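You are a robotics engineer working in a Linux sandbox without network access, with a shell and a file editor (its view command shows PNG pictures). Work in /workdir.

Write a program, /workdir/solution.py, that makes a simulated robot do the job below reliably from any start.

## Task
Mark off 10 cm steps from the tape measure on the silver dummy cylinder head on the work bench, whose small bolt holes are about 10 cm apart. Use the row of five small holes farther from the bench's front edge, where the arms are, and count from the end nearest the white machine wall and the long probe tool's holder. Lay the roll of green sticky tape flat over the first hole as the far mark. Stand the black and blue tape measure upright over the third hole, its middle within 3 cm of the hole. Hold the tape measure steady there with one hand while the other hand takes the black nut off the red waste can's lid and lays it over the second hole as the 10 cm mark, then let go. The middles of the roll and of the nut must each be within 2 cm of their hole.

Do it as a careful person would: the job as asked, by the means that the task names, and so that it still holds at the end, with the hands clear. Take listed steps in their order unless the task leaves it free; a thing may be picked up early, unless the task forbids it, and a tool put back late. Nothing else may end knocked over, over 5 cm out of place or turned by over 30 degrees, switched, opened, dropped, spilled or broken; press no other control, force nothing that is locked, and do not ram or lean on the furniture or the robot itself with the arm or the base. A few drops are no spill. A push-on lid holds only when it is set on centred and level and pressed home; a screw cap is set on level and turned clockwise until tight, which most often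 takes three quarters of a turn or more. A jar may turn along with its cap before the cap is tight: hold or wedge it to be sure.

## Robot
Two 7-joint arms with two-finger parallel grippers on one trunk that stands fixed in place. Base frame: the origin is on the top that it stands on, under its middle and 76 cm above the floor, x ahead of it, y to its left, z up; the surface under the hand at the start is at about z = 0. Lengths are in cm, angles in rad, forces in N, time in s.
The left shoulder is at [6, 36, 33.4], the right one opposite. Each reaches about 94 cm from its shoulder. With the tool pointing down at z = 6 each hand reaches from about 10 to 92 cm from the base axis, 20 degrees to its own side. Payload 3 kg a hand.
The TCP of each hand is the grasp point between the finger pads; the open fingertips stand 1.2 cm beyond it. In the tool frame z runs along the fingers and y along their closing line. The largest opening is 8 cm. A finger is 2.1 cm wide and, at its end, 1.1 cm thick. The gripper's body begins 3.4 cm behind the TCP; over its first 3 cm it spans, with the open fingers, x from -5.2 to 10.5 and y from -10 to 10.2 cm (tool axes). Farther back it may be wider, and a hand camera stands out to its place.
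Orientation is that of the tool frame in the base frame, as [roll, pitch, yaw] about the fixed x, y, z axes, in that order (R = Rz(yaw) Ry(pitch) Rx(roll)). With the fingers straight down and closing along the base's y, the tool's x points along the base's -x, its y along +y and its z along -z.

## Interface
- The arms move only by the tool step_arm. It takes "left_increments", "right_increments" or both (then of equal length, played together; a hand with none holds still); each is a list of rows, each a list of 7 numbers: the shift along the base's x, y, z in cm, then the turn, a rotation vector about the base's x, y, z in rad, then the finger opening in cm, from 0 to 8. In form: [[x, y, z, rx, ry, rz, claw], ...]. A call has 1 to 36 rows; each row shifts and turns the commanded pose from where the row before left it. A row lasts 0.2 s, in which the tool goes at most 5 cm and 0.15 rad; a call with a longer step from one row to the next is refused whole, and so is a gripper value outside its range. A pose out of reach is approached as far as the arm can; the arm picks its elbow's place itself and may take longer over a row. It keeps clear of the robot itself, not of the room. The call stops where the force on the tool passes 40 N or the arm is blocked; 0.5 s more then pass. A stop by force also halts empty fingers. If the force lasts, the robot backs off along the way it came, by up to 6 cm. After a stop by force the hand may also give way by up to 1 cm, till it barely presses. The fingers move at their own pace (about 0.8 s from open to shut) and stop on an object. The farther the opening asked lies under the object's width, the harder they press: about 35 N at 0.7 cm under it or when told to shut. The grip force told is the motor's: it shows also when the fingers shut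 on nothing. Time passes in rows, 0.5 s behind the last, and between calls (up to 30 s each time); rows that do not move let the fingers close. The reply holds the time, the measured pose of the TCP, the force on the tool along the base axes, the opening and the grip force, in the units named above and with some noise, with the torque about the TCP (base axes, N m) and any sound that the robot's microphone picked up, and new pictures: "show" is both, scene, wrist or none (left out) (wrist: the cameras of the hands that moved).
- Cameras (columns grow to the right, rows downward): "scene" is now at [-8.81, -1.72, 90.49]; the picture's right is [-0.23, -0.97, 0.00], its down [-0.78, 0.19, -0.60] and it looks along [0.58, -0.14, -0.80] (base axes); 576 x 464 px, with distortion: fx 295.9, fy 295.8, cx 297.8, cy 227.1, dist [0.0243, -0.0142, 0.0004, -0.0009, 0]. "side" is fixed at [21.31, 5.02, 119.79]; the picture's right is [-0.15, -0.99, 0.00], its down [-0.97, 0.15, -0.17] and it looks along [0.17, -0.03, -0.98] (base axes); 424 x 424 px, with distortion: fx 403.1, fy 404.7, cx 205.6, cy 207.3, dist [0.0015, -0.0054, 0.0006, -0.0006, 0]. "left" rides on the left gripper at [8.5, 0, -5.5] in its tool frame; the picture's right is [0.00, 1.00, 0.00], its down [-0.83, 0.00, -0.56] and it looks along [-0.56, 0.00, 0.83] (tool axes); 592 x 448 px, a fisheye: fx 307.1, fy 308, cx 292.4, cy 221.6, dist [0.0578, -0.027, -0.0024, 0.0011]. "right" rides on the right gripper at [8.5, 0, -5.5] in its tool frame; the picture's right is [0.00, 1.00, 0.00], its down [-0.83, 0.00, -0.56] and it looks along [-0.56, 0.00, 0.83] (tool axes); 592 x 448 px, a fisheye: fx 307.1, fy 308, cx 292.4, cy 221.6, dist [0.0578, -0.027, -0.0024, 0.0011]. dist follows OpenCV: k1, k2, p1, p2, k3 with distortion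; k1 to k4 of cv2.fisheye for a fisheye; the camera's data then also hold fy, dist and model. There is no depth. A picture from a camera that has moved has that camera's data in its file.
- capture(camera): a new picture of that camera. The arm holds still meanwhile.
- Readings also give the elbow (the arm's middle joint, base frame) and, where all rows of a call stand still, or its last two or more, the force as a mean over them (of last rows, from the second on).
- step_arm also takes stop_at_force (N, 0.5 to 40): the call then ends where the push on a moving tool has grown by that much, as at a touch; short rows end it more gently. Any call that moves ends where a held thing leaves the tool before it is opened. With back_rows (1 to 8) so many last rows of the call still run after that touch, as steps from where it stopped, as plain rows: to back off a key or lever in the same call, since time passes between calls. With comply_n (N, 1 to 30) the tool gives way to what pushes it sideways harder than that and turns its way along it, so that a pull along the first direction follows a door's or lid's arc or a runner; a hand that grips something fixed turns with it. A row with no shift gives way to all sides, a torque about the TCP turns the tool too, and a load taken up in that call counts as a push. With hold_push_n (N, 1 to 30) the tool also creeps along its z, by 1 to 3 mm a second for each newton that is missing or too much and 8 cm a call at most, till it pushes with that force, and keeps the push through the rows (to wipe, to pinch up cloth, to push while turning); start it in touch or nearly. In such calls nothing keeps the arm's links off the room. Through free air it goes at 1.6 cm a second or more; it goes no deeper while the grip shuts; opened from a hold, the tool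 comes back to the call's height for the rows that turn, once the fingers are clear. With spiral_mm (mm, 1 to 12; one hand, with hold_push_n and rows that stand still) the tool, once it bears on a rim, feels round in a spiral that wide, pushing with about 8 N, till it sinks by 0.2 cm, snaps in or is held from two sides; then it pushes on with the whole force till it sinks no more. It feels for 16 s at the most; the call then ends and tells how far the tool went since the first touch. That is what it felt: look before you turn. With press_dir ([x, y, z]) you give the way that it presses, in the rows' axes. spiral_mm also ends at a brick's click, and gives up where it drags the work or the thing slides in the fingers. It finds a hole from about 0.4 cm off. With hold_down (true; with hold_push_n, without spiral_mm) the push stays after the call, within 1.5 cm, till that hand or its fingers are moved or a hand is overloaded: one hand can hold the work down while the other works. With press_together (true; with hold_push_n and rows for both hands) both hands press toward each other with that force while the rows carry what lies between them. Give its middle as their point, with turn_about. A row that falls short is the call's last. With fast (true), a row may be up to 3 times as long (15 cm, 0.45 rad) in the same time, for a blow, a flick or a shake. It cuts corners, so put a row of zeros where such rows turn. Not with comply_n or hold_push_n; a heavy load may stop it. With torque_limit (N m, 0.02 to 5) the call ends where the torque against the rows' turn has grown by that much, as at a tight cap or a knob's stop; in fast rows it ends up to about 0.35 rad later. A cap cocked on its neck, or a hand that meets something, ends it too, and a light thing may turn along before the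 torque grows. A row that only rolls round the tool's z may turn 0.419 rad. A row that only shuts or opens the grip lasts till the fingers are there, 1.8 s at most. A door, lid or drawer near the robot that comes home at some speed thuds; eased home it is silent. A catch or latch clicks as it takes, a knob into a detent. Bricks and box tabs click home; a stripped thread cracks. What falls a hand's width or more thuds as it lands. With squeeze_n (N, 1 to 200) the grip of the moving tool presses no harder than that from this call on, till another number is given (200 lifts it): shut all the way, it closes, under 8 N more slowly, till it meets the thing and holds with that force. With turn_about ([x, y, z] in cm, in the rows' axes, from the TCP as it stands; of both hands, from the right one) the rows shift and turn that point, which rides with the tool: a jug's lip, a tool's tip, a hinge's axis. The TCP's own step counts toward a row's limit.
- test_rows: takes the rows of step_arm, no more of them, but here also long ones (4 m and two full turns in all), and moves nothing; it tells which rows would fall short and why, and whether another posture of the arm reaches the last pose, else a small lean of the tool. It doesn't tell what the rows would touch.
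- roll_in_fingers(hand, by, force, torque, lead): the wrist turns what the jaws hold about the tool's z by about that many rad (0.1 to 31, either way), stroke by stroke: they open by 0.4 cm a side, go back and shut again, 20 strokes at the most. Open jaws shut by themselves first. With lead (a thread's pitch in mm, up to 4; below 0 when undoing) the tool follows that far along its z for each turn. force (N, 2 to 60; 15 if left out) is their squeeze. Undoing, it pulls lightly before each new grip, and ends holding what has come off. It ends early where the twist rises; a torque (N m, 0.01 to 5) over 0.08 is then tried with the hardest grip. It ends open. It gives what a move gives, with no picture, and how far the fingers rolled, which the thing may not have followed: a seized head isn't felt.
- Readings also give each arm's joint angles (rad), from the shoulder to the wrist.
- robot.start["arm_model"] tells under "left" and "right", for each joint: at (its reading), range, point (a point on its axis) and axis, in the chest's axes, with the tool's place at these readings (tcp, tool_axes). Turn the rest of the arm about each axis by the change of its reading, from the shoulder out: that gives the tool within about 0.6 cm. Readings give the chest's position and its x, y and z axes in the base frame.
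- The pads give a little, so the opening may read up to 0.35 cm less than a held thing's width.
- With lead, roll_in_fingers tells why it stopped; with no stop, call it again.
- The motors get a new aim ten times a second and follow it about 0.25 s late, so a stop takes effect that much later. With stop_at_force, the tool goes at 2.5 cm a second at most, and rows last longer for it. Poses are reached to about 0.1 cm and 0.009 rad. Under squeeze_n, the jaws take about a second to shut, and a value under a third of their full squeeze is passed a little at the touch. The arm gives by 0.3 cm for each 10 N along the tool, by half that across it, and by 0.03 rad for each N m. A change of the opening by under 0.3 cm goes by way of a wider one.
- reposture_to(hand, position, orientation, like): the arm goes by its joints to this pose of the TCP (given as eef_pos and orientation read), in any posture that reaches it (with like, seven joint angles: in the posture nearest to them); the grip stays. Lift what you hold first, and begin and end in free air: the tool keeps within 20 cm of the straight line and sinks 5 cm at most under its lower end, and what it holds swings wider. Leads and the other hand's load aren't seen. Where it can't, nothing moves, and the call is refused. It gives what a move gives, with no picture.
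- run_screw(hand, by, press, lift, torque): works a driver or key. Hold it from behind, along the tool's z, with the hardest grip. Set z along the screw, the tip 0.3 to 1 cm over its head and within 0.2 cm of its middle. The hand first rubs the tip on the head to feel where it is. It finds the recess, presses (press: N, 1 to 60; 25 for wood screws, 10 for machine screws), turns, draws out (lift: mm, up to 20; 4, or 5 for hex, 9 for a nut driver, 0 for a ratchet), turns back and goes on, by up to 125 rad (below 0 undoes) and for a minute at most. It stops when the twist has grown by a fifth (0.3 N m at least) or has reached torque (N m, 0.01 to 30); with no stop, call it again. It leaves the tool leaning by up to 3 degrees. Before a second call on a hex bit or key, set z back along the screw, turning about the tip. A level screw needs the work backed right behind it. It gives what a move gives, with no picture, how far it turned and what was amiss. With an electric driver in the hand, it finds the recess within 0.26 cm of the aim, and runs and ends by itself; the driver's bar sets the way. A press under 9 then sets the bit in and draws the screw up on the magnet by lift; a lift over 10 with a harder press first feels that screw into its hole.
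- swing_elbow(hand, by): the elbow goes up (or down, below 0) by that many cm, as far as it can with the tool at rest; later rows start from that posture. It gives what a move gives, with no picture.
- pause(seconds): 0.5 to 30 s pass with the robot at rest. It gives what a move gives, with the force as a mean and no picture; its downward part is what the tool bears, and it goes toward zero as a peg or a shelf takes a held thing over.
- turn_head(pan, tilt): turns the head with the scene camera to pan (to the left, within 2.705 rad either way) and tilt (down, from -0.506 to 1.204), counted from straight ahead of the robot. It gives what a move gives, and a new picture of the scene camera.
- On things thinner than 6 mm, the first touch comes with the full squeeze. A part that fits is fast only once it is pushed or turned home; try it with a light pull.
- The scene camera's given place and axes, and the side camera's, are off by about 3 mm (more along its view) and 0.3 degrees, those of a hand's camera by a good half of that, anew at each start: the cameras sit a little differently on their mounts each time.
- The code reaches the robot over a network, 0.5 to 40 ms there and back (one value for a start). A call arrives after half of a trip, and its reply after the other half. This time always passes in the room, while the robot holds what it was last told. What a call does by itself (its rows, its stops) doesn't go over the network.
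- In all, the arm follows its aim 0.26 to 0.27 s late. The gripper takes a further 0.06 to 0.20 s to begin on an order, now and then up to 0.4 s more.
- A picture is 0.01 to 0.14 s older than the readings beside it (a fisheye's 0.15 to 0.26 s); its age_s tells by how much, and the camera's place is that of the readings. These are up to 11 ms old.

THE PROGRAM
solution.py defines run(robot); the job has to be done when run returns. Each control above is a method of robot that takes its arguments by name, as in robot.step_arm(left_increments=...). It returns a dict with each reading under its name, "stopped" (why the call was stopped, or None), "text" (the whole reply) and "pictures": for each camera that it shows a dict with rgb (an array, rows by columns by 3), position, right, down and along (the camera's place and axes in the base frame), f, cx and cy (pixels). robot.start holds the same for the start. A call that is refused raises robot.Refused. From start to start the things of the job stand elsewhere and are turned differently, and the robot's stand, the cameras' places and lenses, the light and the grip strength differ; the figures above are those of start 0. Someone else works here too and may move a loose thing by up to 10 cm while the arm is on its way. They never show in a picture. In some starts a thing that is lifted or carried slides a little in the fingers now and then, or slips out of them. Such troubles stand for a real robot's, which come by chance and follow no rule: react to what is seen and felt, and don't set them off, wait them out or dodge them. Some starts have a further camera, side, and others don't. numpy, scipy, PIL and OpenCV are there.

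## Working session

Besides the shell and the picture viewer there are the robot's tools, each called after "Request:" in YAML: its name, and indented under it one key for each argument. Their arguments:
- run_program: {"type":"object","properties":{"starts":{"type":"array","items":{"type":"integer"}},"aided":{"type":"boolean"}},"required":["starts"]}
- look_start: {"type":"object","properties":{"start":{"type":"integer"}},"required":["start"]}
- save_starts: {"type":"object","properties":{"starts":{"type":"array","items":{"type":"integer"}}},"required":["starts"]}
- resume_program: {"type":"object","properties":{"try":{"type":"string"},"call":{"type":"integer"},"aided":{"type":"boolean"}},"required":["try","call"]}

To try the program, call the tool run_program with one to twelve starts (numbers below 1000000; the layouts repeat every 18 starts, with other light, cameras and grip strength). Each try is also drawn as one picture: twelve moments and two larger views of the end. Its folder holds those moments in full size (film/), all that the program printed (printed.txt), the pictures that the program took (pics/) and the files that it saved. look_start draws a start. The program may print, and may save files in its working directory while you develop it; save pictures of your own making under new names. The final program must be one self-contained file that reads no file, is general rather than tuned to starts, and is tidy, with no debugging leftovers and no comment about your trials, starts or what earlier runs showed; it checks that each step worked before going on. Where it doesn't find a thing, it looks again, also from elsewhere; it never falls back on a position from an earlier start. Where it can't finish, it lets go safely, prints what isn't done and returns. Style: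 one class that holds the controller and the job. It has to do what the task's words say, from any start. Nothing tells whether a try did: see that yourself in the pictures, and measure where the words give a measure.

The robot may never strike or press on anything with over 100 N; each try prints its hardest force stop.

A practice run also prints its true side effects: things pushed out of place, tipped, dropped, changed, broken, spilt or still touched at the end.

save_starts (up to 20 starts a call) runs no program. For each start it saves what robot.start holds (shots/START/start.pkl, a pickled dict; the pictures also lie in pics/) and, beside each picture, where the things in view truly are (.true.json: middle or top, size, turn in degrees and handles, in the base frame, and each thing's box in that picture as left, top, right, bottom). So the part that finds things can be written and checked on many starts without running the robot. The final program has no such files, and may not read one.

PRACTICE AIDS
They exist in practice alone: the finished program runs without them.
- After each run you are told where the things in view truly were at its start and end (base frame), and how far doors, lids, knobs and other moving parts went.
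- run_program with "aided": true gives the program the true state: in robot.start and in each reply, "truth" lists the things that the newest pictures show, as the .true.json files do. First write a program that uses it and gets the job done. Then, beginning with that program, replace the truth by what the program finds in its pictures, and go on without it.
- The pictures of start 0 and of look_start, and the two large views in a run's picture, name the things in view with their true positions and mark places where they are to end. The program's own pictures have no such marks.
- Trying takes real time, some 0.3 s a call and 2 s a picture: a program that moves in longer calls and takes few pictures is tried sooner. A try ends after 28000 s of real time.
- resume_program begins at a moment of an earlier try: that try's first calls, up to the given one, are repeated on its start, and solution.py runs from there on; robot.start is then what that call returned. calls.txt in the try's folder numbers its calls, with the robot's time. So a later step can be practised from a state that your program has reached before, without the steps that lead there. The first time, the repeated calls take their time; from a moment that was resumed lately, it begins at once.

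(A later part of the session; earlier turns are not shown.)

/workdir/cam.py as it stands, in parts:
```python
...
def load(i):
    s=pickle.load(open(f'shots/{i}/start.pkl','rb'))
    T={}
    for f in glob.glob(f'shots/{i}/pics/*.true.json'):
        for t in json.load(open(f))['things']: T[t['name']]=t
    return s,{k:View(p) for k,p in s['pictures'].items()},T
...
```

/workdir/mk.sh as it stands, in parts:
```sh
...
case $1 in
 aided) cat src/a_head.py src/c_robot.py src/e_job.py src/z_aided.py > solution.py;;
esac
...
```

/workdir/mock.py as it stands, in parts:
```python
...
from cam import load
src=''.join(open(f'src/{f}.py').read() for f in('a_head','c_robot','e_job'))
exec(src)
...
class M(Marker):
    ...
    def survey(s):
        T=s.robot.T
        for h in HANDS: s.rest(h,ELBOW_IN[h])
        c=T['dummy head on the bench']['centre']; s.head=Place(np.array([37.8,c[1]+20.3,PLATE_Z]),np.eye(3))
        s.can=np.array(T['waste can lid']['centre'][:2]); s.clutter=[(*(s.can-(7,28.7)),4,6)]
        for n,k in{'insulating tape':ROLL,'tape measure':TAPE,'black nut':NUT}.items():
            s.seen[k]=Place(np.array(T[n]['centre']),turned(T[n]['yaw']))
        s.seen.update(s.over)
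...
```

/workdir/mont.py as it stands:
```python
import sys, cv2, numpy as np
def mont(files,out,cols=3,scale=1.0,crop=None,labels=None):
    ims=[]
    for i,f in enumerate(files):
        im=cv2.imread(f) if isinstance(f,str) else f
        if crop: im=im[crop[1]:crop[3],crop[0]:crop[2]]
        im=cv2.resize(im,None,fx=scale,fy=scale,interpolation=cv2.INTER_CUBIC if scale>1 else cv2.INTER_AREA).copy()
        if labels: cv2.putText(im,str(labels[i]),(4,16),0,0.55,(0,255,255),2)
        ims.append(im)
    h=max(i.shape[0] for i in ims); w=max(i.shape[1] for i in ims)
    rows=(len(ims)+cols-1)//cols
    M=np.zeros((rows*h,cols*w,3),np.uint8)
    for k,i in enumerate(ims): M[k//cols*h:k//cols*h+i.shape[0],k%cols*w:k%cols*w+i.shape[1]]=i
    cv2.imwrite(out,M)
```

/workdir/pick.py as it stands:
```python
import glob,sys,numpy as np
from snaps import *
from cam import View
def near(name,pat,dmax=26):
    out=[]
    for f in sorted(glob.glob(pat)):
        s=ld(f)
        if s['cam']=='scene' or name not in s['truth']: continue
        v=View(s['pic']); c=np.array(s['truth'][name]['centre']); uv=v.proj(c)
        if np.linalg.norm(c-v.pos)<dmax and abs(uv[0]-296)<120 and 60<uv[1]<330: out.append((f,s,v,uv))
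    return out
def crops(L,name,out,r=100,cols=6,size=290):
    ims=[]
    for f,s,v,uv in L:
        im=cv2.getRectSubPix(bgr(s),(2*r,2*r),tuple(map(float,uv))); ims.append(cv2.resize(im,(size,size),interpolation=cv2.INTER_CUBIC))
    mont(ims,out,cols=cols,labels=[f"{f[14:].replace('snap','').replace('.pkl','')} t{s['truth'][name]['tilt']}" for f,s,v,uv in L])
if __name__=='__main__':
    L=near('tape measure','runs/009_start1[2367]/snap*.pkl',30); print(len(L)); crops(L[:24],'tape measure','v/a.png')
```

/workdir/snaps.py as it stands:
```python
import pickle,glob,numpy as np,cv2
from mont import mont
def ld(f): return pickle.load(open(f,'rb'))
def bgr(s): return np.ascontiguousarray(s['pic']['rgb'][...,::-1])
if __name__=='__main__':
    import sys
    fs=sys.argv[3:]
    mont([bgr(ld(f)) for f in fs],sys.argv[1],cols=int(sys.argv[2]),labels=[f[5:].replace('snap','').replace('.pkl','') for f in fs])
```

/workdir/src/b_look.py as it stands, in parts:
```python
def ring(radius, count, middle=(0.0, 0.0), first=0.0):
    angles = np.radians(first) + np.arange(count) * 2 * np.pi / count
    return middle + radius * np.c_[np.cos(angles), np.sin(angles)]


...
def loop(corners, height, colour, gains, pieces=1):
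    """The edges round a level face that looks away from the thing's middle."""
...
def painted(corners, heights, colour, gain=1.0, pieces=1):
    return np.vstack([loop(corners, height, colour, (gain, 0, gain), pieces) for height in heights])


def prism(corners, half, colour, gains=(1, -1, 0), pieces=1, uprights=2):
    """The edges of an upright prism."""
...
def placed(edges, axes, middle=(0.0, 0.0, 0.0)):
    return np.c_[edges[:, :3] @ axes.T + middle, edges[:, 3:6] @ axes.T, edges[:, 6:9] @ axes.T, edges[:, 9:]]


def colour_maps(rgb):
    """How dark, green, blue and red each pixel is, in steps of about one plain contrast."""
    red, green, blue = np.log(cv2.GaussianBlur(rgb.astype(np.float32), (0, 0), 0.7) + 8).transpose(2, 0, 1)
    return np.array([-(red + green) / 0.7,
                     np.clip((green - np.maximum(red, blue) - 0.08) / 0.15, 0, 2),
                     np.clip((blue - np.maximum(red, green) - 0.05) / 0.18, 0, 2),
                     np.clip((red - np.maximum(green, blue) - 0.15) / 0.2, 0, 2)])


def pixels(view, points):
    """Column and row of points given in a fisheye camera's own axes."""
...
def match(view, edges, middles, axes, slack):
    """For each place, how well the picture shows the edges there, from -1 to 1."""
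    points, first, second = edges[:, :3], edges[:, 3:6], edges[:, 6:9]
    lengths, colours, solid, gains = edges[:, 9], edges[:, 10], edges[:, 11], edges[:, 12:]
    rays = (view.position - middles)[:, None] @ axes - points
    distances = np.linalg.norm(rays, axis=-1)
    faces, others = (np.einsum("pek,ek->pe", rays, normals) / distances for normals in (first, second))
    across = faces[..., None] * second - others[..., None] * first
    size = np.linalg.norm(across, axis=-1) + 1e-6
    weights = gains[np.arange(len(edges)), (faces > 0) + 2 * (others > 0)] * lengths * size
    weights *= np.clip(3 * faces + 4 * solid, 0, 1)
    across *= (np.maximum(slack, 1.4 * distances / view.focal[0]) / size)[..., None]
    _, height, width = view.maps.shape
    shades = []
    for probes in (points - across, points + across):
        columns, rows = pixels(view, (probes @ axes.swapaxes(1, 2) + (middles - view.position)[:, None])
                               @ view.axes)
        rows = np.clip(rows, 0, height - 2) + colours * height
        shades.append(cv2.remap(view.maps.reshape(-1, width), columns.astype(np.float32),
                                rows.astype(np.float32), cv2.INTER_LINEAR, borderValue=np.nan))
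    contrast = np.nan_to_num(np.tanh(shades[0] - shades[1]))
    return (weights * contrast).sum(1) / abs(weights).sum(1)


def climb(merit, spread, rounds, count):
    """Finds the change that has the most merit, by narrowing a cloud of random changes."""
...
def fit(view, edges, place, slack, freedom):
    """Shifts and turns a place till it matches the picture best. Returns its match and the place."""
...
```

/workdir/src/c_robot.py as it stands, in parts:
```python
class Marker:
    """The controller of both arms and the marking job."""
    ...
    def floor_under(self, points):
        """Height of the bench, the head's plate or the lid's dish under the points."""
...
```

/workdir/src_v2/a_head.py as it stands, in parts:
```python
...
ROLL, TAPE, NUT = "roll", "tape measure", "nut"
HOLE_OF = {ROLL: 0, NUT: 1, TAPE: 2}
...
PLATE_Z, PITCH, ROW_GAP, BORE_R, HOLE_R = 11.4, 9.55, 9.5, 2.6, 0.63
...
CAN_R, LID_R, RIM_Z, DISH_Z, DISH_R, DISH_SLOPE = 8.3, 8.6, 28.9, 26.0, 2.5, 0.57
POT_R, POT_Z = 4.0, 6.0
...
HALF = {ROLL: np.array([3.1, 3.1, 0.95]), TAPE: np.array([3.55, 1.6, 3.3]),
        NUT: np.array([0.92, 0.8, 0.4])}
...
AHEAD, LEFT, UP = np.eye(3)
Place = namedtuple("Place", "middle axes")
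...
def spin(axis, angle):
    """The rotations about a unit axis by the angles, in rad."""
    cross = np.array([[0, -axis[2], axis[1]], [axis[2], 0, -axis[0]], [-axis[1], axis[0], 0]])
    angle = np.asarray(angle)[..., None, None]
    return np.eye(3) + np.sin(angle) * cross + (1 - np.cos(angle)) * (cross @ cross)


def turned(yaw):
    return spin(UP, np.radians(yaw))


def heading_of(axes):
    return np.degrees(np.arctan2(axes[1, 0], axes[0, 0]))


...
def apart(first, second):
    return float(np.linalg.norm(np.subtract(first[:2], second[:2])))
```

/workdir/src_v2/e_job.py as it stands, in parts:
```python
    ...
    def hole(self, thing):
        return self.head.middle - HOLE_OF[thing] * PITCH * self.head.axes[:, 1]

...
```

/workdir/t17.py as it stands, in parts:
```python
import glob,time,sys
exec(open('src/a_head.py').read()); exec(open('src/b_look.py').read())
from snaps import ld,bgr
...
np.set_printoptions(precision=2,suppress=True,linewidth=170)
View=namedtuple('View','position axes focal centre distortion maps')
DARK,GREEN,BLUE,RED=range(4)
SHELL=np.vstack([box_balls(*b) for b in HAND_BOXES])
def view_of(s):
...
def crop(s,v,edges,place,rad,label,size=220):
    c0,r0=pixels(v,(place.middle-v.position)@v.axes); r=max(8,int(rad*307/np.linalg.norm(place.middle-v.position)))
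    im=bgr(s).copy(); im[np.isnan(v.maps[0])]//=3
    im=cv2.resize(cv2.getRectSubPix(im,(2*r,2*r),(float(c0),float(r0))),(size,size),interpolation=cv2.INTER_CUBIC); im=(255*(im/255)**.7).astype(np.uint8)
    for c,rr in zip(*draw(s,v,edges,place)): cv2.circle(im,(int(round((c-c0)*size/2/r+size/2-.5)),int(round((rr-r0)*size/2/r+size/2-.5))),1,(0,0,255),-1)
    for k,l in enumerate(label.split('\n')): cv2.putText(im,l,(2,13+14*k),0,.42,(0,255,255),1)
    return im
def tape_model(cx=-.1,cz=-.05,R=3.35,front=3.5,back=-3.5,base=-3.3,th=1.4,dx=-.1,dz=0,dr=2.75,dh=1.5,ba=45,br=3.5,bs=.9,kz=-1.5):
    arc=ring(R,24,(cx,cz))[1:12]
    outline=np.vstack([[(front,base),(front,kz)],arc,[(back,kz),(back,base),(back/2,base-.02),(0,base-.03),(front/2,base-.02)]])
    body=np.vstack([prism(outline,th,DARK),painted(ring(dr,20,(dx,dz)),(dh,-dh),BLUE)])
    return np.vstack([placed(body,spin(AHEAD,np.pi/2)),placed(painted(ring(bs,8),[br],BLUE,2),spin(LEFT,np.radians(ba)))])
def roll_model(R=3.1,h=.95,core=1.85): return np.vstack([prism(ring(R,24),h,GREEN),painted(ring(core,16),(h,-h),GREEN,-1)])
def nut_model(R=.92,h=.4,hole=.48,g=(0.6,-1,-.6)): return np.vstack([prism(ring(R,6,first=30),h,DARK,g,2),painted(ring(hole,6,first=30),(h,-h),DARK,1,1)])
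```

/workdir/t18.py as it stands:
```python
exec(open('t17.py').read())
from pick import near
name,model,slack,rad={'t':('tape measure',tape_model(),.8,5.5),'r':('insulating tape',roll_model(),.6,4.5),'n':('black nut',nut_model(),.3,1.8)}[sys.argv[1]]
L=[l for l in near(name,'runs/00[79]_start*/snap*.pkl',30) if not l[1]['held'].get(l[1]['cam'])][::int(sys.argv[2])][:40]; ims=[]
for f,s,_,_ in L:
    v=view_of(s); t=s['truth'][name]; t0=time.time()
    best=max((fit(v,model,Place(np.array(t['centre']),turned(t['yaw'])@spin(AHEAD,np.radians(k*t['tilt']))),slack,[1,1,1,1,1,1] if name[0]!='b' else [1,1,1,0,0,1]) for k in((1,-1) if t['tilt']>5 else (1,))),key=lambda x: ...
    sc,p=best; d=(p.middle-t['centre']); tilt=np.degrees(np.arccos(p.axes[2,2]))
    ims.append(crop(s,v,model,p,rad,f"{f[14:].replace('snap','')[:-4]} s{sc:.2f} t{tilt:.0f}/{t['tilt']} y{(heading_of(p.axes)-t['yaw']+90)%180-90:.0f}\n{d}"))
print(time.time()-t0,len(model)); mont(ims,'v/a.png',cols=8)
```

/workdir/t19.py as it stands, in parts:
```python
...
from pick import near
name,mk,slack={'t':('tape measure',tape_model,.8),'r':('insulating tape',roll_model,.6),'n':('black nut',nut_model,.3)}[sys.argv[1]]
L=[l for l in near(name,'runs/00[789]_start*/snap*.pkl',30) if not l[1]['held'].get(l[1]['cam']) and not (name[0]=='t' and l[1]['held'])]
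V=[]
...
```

View /workdir/v/a.png

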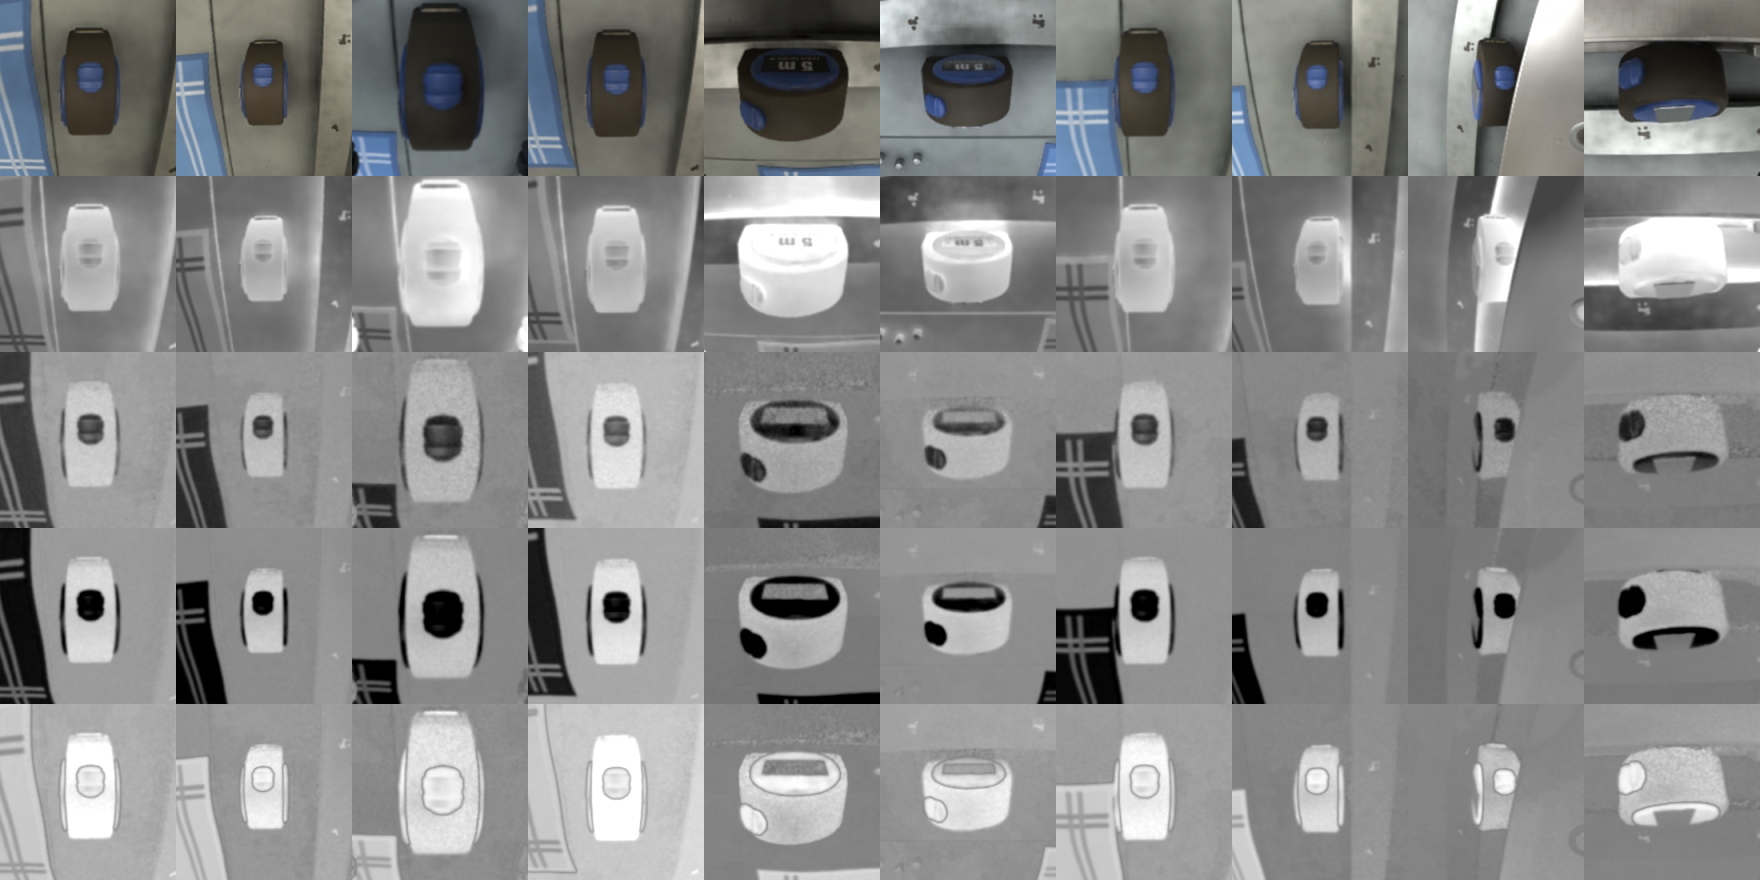

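```bash
cd /workdir && python3 - <<'E'
p='src/b_look.py'; s=open(p).read()
s=s.replace('''    """How dark, green, blue and red each pixel is, in steps of about one plain contrast."""''','''    """How dark, brown, green, blue and red each pixel is, in steps of about one plain contrast."""''')
s=s.replace('''    return np.array([-(red + green) / 0.7,
''','''    return np.array([-(red + green) / 0.7, (red - blue) / 0.12 - green / 1.5,
''')
open(p,'w').write(s)
p='t17.py'; s=open(p).read()
s=s.replace("DARK,GREEN,BLUE,RED=range(4)","DARK,BROWN,GREEN,BLUE,RED=range(5)")
s=s.replace("cx=-.1,cz=-.05,R=3.35,front=3.5,back=-3.5,base=-3.3,th=1.4,dx=-.1,dz=0,dr=2.75,dh=1.5,ba=45,br=3.5,bs=.9,kz=-1.5","cx=0,cz=-.2,R=3.5,front=3.5,back=-3.5,base=-3.35,th=1.45,dx=-.15,dz=0.15,dr=2.85,dh=1.65,ba=41,br=3.6,bs=.9,kz=-1.5").replace("prism(outline,th,DARK)","prism(outline,th,BROWN,uprights=4)")
s=s.replace("R=3.1,h=.95,core=1.85","R=3.11,h=.9,core=2.12").replace("R=.92,h=.4,hole=.48","R=.89,h=.38,hole=.45")
open(p,'w').write(s)
E
export OMP_NUM_THREADS=1; python3 t19.py t > m1.txt & (python3 t18.py r 2; cp v/a.png v/b.png; python3 t18.py n 2); wait; cat m1.txt
```

```text
0.08857011795043945 128
0.04322314262390137 48
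85
{'cx': 0.09, 'cz': -0.35, 'R': 3.6, 'front': 3.57, 'back': -3.68, 'base': -3.35, 'th': 1.49, 'dx': -0.12, 'dz': 0.1, 'dr': 2.81, 'dh': 1.73, 'ba': 40.22, 'br': 3.63, 'bs': 0.94, 'kz': -1.51} 0.7062759994888749
{'cx': 0.08, 'cz': -0.36, 'R': 3.59, 'front': 3.63, 'back': -3.54, 'base': -3.33, 'th': 1.49, 'dx': -0.14, 'dz': 0.05, 'dr': 2.74, 'dh': 1.71, 'ba': 39.97, 'br': 3.59, 'bs': 0.96, 'kz': -1.47} 0.7113939797761704
{'cx': 0.05, 'cz': -0.38, 'R': 3.59, 'front': 3.61, 'back': -3.5, 'base': -3.35, 'th': 1.49, 'dx': -0.12, 'dz': 0.03, 'dr': 2.81, 'dh': 1.71, 'ba': 40.14, 'br': 3.59, 'bs': 0.95, 'kz': -1.45} 0.7169568334631109/workdir/t18.py:8: RuntimeWarning: invalid value encountered in arccos
  sc,p=best; d=(p.middle-t['centre']); tilt=np.degrees(np.arccos(p.axes[2,2]))
```

View /workdir/v/a.png

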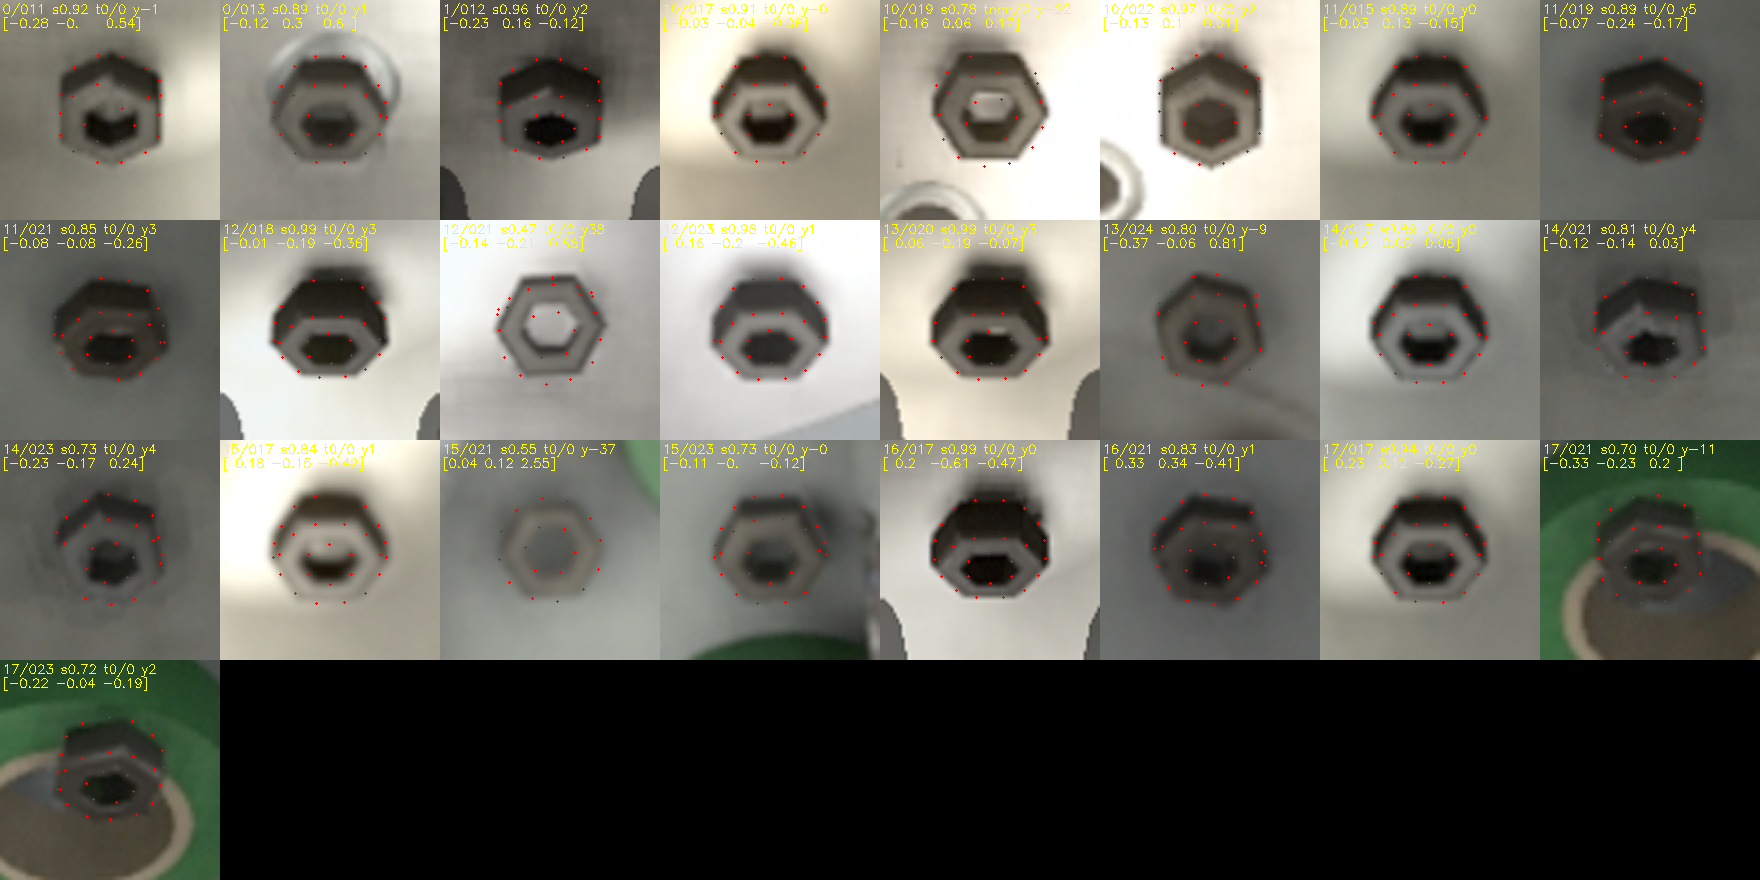

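```bash
cd /workdir && cat > src/b_models.py <<'E'


def tape_measure_edges():
    """A round-topped brown case with a blue disc on each face and a blue button."""
    case = np.vstack([ring(3.58, 24, (0.05, -0.37))[:13], [(-3.52, -1.8)],
                      [(x, -3.35 + 0.002 * x * x) for x in np.linspace(-3.5, 3.6, 6)], [(3.62, -1.8)]])
    faces = np.vstack([prism(case, 1.49, BROWN, uprights=4),
                       painted(ring(2.8, 20, (-0.12, 0.05)), (1.7, -1.7), BLUE)])
    button = painted(ring(0.95, 8), [3.6], BLUE, gain=2)
    return np.vstack([placed(faces, spin(AHEAD, np.pi / 2)), placed(button, spin(LEFT, np.radians(40)))])


def head_edges():
    """Four bores between two rows of five small holes, from the first hole."""
    bores = [ring(BORE_R, 16, (-ROW_GAP / 2, -PITCH * (step + 0.5))) for step in range(4)]
    holes = [ring(HOLE_R, 6, (-row, -PITCH * step)) for row in (0, ROW_GAP) for step in range(5)]
    return np.vstack([painted(circle, [0.0], DARK) for circle in bores + holes])


def rests(yaws, *tips):
    """Axes turned to each yaw, after being tipped by each rotation vector, in degrees."""
    return [turned(yaw) @ Rotation.from_rotvec(tip, degrees=True).as_matrix()
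            for tip in tips or [(0, 0, 0)] for yaw in yaws]


LOOKS = {
    ROLL: Look(np.vstack([prism(ring(3.11, 24), 0.9, GREEN), painted(ring(2.12, 16), (0.9, -0.9), GREEN, -1)]),
               0.6, rests([0]) + rests(range(0, 180, 20), (90, 0, 0)), 0.55),
    TAPE: Look(tape_measure_edges(), 0.8,
               rests(range(0, 360, 20), (0, 0, 0), (90, 0, 0), (-90, 0, 0), (0, 90, 0), (0, -90, 0)), 0.5),
    NUT: Look(np.vstack([prism(ring(0.89, 6, first=30), 0.38, DARK, (0.6, -1, -0.6), pieces=2),
                         *(loop(ring(0.45, 6, first=30), z, DARK, (1, 0, 0.4)) for z in (0.38, -0.38))]),
              0.3, rests((0, 20, 40)) + rests(range(0, 180, 30), (90, 0, 0)), 0.5),
    HEAD: Look(head_edges(), 1.0, rests(range(-12, 13, 4)), 0.7),
    CAN: Look(prism(ring(CAN_R, 32), 13.0, RED, (0, -1, -1), uprights=8), 1.2, rests([0]), 0.5),
    POT: Look(np.vstack([prism(ring(POT_R, 24), 3.0, DARK),
                         placed(painted(ring(3.7, 24), [0.0], DARK, -1), np.eye(3), -2.8 * UP)]),
              0.6, rests([0]), 0.3),
    SPONGE: Look(prism(np.array([(4.8, -3.5), (4.8, 3.5), (-4.8, 3.5), (-4.8, -3.5)]), 1.6, GREEN, pieces=6),
                 0.8, rests(range(0, 180, 20)), 0.5),
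}
E
cat > src/d_find.py <<'E'

    # ---- Seeing ----

    def in_view(self, view, points):
        """Which points show in the picture, with neither the head nor the can before them."""
        columns, rows = np.clip(pixels(view, (points - view.position) @ view.axes), 0,
                                np.array(view.maps.shape)[2:0:-1, None] - 1).astype(int)
        lines = points + np.linspace(0.03, 0.9, 20)[:, None, None] * (view.position - points)
        return np.isfinite(view.maps[0, rows, columns]) & (lines[..., 2] > self.floor_under(lines)).all(0)

    def guesses(self, thing, view, around, reach):
        """The few resting places near a point at which the picture looks most like the thing."""
        edges, slack, postures, _ = LOOKS[thing]
        steps = np.arange(-reach, reach, 1.5 * slack)
        spots = np.stack(np.meshgrid(around[0] + steps, around[1] + steps, 0.0), -1).reshape(-1, 3)
        spots[:, 2] = self.floor_under(spots)
        spots = spots[(spots[:, 0] > 15) & self.in_view(view, spots + 2 * HALF[thing][2] * UP)]
        if not len(spots):
            return
        lifts = [abs(axes[2]) @ HALF[thing] * UP for axes in postures]
        scores = np.array([match(view, edges[::1 + len(edges) // 50], spots + lift, axes[None], slack)
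                           for axes, lift in zip(postures, lifts)])
        for _ in range(8):
            posture, spot = np.unravel_index(scores.argmax(), scores.shape)
            yield Place(spots[spot] + lifts[posture], postures[posture])
            near = np.linalg.norm(spots - spots[spot], axis=1) < 4 * slack
            scores[:, near] -= 0.06
            scores[posture, near] = -1

    def find(self, thing, view, around, reach):
        """Where the picture shows the thing near a point, or None."""
        edges, slack, _, enough = LOOKS[thing]
        fits = [fit(view, edges, place, slack, (1, 1, 0, 0, 0, 0.1 if thing == HEAD else 1))
                for place in self.guesses(thing, view, around, reach)]
        if thing in HOLE_OF:
            freedom = (1.5, 1.5, 2.5, 0, 0, 0.5) if thing == NUT else (1, 1, 1.5, 1, 1, 1)
            loose = [fit(view, edges, place, slack, freedom) for _, place in fits]
            fits += [(score - 0.07, place) for score, place in loose]
        self.fits = sorted(fits, key=lambda found: -found[0])
        score, place = max(fits, key=lambda found: found[0], default=(0, None))
        return place if score > enough else None
E
cat > vis.py <<'E'
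import glob,time,sys
for f in('a_head','b_look'): exec(open(f'src/{f}.py').read())
from snaps import ld,bgr
from mont import mont
np.set_printoptions(precision=2,suppress=True,linewidth=170)
View=namedtuple('View','position axes focal centre distortion maps'); Look=namedtuple('Look','edges slack postures enough')
DARK,BROWN,GREEN,BLUE,RED=range(5); HEAD,CAN,POT,SPONGE='head','can','pot','sponge'
HALF.update({HEAD:np.array([0,0,PLATE_Z]),CAN:np.array([8.3,8.3,14.]),POT:np.array([4,4,3.]),SPONGE:np.array([5,3.7,1.6])})
exec(open('src/b_models.py').read()); exec(open('src/c_robot.py').read()+open('src/d_find.py').read())
s17=open('t17.py').read(); exec(s17[s17.index('SHELL='):s17.index('def tape_model')])
def bare(): m=Marker.__new__(Marker); m.head=m.can=None; m.clutter=[]; m.seen={}; return m
def truth(run):
    T={}
    for n in(1,2): T.update(ld(f'{run}/snap{n:03d}.pkl')['truth'])
    return T
def known(run):
    m=bare(); T=truth(run); m.head=Place(np.array([37.7,T['dummy head on the bench']['centre'][1]+20.3,PLATE_Z]),np.eye(3)); m.can=np.array(T['waste can lid']['centre'][:2]); return m
E
cat > t21.py <<'E'
exec(open('vis.py').read())
ims=[]
for run in sorted(glob.glob('runs/00[789]_start*')):
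    T=truth(run); m=bare(); out=[]
    for thing,n,around,ref in((HEAD,2,(38,-8),np.add(T['dummy head on the bench']['centre'][:2],(4.75,20.3))),(CAN,1,(45,35),T['waste can lid']['centre'][:2]),(POT,1,(42,10),np.subtract(T['waste can lid']['centre'][:2],(7,28.7))),(SPONGE,1,(42,10),np.subtract(T['waste can lid']['centre'][:2],(12,18.7)))):
        s=ld(f'{run}/snap{n:03d}.pkl'); v=view_of(s); t0=time.time(); m.find(thing,v,around,20); sc,p=m.fits[0]
        sec=max([a for a,q in m.fits if apart(q.middle,p.middle)>2],default=0)
        out.append(f'{thing} {sc:.2f}/{sec:.2f} {p.middle[:2]-ref}'+(f' {heading_of(p.axes):.1f}' if thing==HEAD else ''))
        if thing in(CAN,POT) and len(ims)<16: ims.append(crop(s,v,LOOKS[thing].edges,p,18 if thing==CAN else 7,run[5:]))
    print(run[14:],*out)
mont(ims,'v/a.png',cols=8)
E
export OMP_NUM_THREADS=1; time python3 t21.py
```

```text
0 head 0.99/0.80 [-0.12 -0.06] -0.2 can 0.00/nan [-22.63 -18.02] pot 0.37/0.24 [ 0.07 -0.29] sponge 0.66/0.20 [ 0.09 -0.2 ]
1 head 0.98/0.80 [-0.19  0.16] 0.0 can 0.00/nan [-24.51 -15.74] pot 0.50/0.25 [-0.33 -0.12] sponge 0.54/0.25 [-0.63 -0.12]
2 head 0.99/0.76 [-0.07 -0.03] 0.1 can 0.27/0.19 [ 0.14 -0.59] pot 0.40/0.18 [-0.51  0.38] sponge 0.48/0.37 [0.15 0.39]
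3 head 0.99/0.81 [ 0.13 -0.15] 0.0 can 0.00/nan [-24.06 -22.49] pot 0.42/0.19 [-0.5  -0.15] sponge 0.58/0.21 [-0.15 -0.09]
4 head 0.99/0.77 [ 0.19 -0.12] -0.2 can 0.27/0.24 [-0.08 -0.91] pot 0.42/0.19 [-0.45 -0.01] sponge 0.51/0.36 [ 0.04 -0.1 ]
5 head 0.99/0.81 [-0.13 -0.21] -0.0 can 0.16/0.04 [1.74 3.34] pot 0.46/0.20 [-0.23 -0.05] sponge 0.51/0.35 [0.29 0.1 ]
6 head 0.99/0.80 [ 0.16 -0.02] -0.1 can 0.00/nan [-24.46 -19.23] pot 0.30/0.19 [-0.21 -0.24] sponge 0.56/0.21 [-0.46 -0.23]
7 head 0.99/0.80 [0.27 0.06] -0.0 can 0.00/nan [-24.06 -21.79] pot 0.55/0.20 [-0.   -0.16] sponge 0.53/0.35 [ 0.4  -0.12]
8 head 0.99/0.80 [0.03 0.13] -0.1 can 0.33/0.21 [ 0.15 -0.99] pot 0.54/0.20 [-0.04 -0.21] sponge 0.54/0.37 [ 0.41 -0.18]
9 head 0.99/0.81 [ 0.3  -0.02] -0.1 can 0.00/nan [-24.51 -20.74] pot 0.54/0.23 [-0.33 -0.23] sponge 0.60/0.38 [-0.29 -0.11]
10 head 0.99/0.77 [-0.13  0.12] 0.1 can 0.27/0.00 [-0.38 -0.76] pot 0.54/0.22 [-0.18  0.08] sponge 0.55/0.39 [ 0.34 -0.04]
11 head 0.99/0.82 [-0.08  0.11] 0.1 can 0.21/0.03 [1.14 4.07] pot 0.41/0.20 [-0.5   0.09] sponge 0.62/0.20 [-0.37  0.01]
12 head 0.96/0.76 [-0.35  0.16] 0.1 can 0.25/0.23 [-0.02 -1.08] pot 0.54/0.17 [-0.37  0.02] sponge 0.51/0.36 [ 0.13 -0.07]
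13 head 0.99/0.80 [ 0.09 -0.07] -0.1 can 0.00/nan [-24.51 -23.64] pot 0.41/0.20 [-0.   -0.14] sponge 0.57/0.21 [-0.36 -0.21]
14 head 0.99/0.81 [-0.16 -0.16] 0.1 can 0.00/nan [-24.51 -19.34] pot 0.46/0.21 [-0.19 -0.27] sponge 0.52/0.36 [ 0.21 -0.18]
15 head 0.98/0.80 [-0.21 -0.11] 0.0 can 0.00/nan [-24.51 -14.74] pot 0.39/0.23 [-0.33  0.07] sponge 0.55/0.37 [0.1  0.01]
16 head 0.99/0.81 [-0.07 -0.23] 0.1 can 0.00/nan [-24.51 -20.94] pot 0.44/0.23 [ 0.11 -0.16] sponge 0.53/0.37 [ 0.58 -0.14]
17 head 0.97/0.80 [-0.26 -0.12] -0.2 can 0.00/nan [-24.83 -15.29] pot 0.47/0.25 [-0.28  0.32] sponge 0.55/0.37 [0.11 0.38]<string>:85: RuntimeWarning: invalid value encountered in divide

real	1m8.869s
user	1m8.527s
sys	0m0.196s
```

View /workdir/v/a.png

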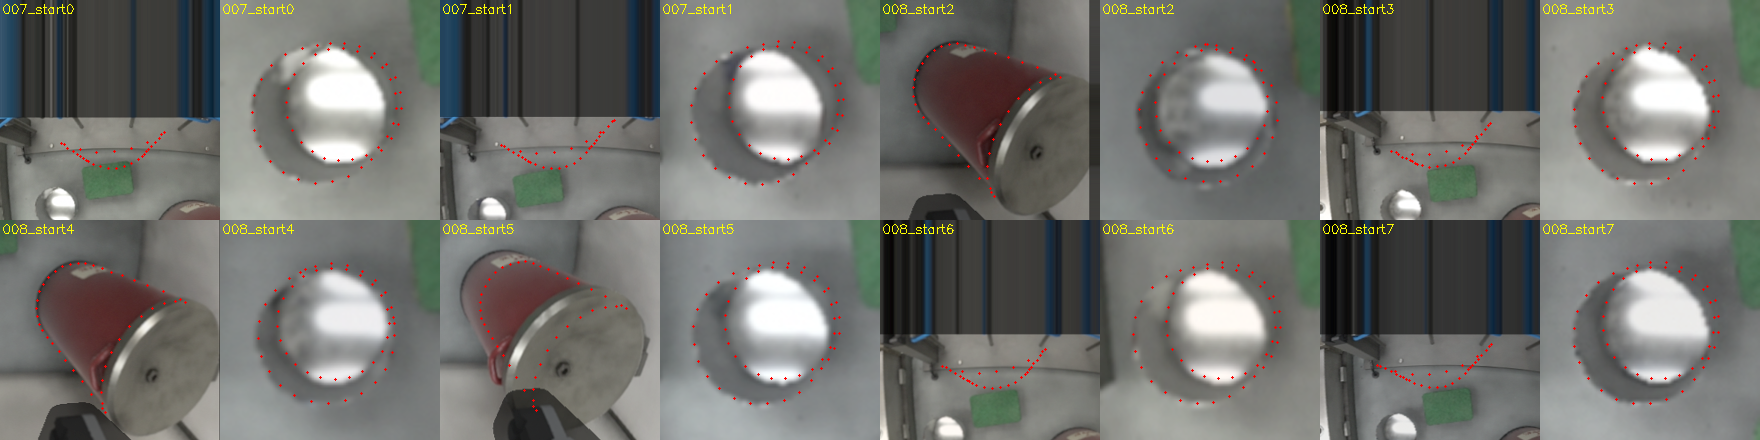

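```bash
cd /workdir && sed -i 's|/ abs(weights).sum(1)|/ (abs(weights).sum(1) + 1e-6)|' src/b_look.py && cat > t22.py <<'E'
exec(open('vis.py').read())
V=[]
for run in sorted(glob.glob('runs/00[789]_start*')):
    T=truth(run); s=ld(f'{run}/snap001.pkl'); V.append((s,view_of(s),np.r_[T['waste can lid']['centre'][:2],14.]))
def mk(r,bot,top,r2,z2):
    body=prism(ring(r,32),13,RED,(0,-1,0),uprights=8); body[32:64,2]=bot; 
    return np.vstack([body[32:],loop(ring(r2,32),top,RED,(0,0,-1)),loop(ring(r2,32),z2,BROWN,(1,0,0))])
x=np.array([8.3,-13,13,8.8,14.9])
def merit(C,l): 
    o=np.array([np.mean([match(v,mk(*(x+c)),p[None],np.eye(3)[None],.15)[0] for s,v,p in V]) for c in C]); merit.b=o.max(); return o
x=x+climb(merit,[.3,.6,.6,.3,.3],8,60); print(x,merit.b)
m=mk(*x); ims=[]
for s,v,p in V:
    sc,q=fit(v,m,Place(p+(1,1,0),np.eye(3)),1.2,(1,1,0,0,0,0)); print(round(sc,2),q.middle[:2]-p[:2],end=' '); ims.append(crop(s,v,m,q,16,'',400))
mont(ims[:4],'v/a.png',cols=4)
E
cat > t23.py <<'E'
exec(open('vis.py').read())
import pickle
thing,name={'t':(TAPE,'tape measure'),'r':(ROLL,'insulating tape'),'n':(NUT,'black nut')}[sys.argv[1]]
R=[]
for run in sorted(glob.glob(sys.argv[2] if len(sys.argv)>2 else 'runs/00[789]_start*')):
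    m=known(run)
    for f in sorted(glob.glob(run+'/snap*.pkl')):
        s=ld(f)
        if s['cam']=='scene' or name not in s['truth']: continue
        t=s['truth'][name]; c=np.array(t['centre']); v=view_of(s); d=np.linalg.norm(c-v.position)
        if not m.in_view(v,c[None]+HALF[thing][2]*UP)[0] or d>55 or (d>30 and int(f[-7:-4])>2 and abs(s['aim'][s['cam']][4]+10)>1): continue
        t0=time.time(); m.find(thing,v,c+(3.3,-2.2,0),12); sc,p=m.fits[0]
        sec=max([a for a,q in m.fits if apart(q.middle,c)>3],default=0)
        R.append(dict(f=f,d=d,sc=sc,sec=sec,p=tuple(p),t=t,err=p.middle-c,tilt=np.degrees(np.arccos(np.clip(p.axes[2,2],-1,1))),held=bool(s['held']),dt=time.time()-t0))
pickle.dump(R,open(f'v/res_{sys.argv[1]}.pkl','wb'))
E
cat > t24.py <<'E'
exec(open('vis.py').read())
import pickle
k=sys.argv[1]; thing={'t':TAPE,'r':ROLL,'n':NUT}[k]; R=pickle.load(open(f'v/res_{k}.pkl','rb')); per={'t':360,'r':1e-3,'n':60}[k]
for r in R:
    r['yaw']=(heading_of(r['p'][1])-r['t']['yaw']+per/2)%per-per/2; r['dtilt']=r['tilt']-r['t']['tilt'] if k=='t' else min(r['tilt'],180-r['tilt'])-min(r['t']['tilt'],180-r['t']['tilt'])
    r['bad']=np.linalg.norm(r['err'])>(0.65 if r['d']<25 else 1.2) or abs(r['dtilt'])>8 or (abs(r['yaw'])>8 and r['d']<25) or r['sc']<LOOKS[thing].enough+.05
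for lo,hi in((0,18),(18,25),(25,36),(36,60)):
    Q=[r for r in R if lo<=r['d']<hi]; G=[r for r in Q if np.linalg.norm(r['err'])<2.5]
    if G: print(lo,hi,len(Q),'ok',len(G),'bad',sum(r['bad'] for r in Q),'score',np.percentile([r['sc'] for r in G],[0,10,50]),'false',np.percentile([r['sec'] for r in Q],[50,90,100]),'mean',np.mean([r['err'] for r in G],0),'sd',np.std([r['err'] for r in G],0),'yaw sd %.1f'%np.std([r['yaw'] for r in G]),'dt %.1f'%np.mean([r['dt'] for r in Q]))
ims=[]
for r in [r for r in R if r['bad'] and r['d']<float(sys.argv[2])][:32]:
    s=ld(r['f']); v=view_of(s); ims.append(crop(s,v,LOOKS[thing].edges,Place(*r['p']),{'t':6,'r':5,'n':2.2}[k],f"{r['f'][14:].replace('snap','')[:-4]} s{r['sc']:.2f} t{r['tilt']:.0f}/{r['t']['tilt']} y{r['yaw']:.0f}\n{r['err']} d{r['d']:.0f}"))
if ims: mont(ims,f'v/{k}.png',cols=8)
E
export OMP_NUM_THREADS=1; (python3 t22.py; python3 t23.py r; python3 t24.py r 60) > m1.txt 2>&1 & (python3 t23.py t; python3 t24.py t 60) > m2.txt 2>&1; wait; cat m1.txt m2.txt
```

```text
[  7.94 -13.88  12.45   8.69  14.07] 0.23803882241798646
0.3 [0.19 0.09] 0.28 [-0.18 -0.32] 0.4 [0.06 0.33] 0.38 [-0.31  0.05] 0.43 [-0.11 -0.04] 0.31 [0.1  0.17] 0.33 [-0.03 -0.04] 0.32 [ 0.07 -0.25] 0.37 [ 0.09 -0.2 ] 0.33 [-0.19  0.48] 0.45 [ 0.12 -0.23] 0.33 [-0.24  0.09] 0.42 [-0.05 -0.26] 0.41 [ 0.23 -0.05] 0.3 [-0.13 -0.2 ] 0.24 [-0.03 -0.26] 0.31 [ 0.16 -0.36] 0.28 [-0.13  0.06] 0 18 82 ok 82 bad 5 score [0.56 0.74 0.95] false [0.23 0.44 0.5 ] mean [ 0.05  0.02 -0.04] sd [0.14 0.1  0.06] yaw sd 0.0 dt 1.8
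18 25 20 ok 20 bad 2 score [0.31 0.65 0.92] false [0.23 0.28 0.3 ] mean [-0.02 -0.02  0.  ] sd [0.26 0.14 0.15] yaw sd 0.0 dt 1.8
25 36 8 ok 8 bad 3 score [0.37 0.5  0.84] false [0.19 0.34 0.51] mean [-0.27  0.16 -0.22] sd [0.4  0.32 0.34] yaw sd 0.0 dt 1.9
36 60 27 ok 25 bad 4 score [0.49 0.81 0.92] false [0.13 0.38 0.48] mean [-0.11 -0.15 -0.12] sd [0.23 0.18 0.34] yaw sd 0.0 dt 1.9
0 18 47 ok 43 bad 34 score [0.43 0.68 0.92] false [0.41 0.53 0.59] mean [-0.03  0.19 -0.12] sd [0.45 0.28 0.4 ] yaw sd 119.1 dt 2.8
18 25 46 ok 45 bad 25 score [0.41 0.78 0.92] false [0.4  0.51 0.65] mean [-0.04  0.05 -0.12] sd [0.28 0.37 0.44] yaw sd 110.5 dt 2.8
25 36 3 ok 2 bad 3 score [0.6 0.6 0.6] false [0.37 0.64 0.71] mean [-0.03  0.08 -0.34] sd [1.73 0.6  0.44] yaw sd 72.4 dt 2.6
36 60 28 ok 13 bad 27 score [0.33 0.48 0.64] false [0.43 0.59 0.62] mean [ 0.28 -0.06  0.13] sd [0.59 0.55 0.66] yaw sd 99.9 dt 3.0
```

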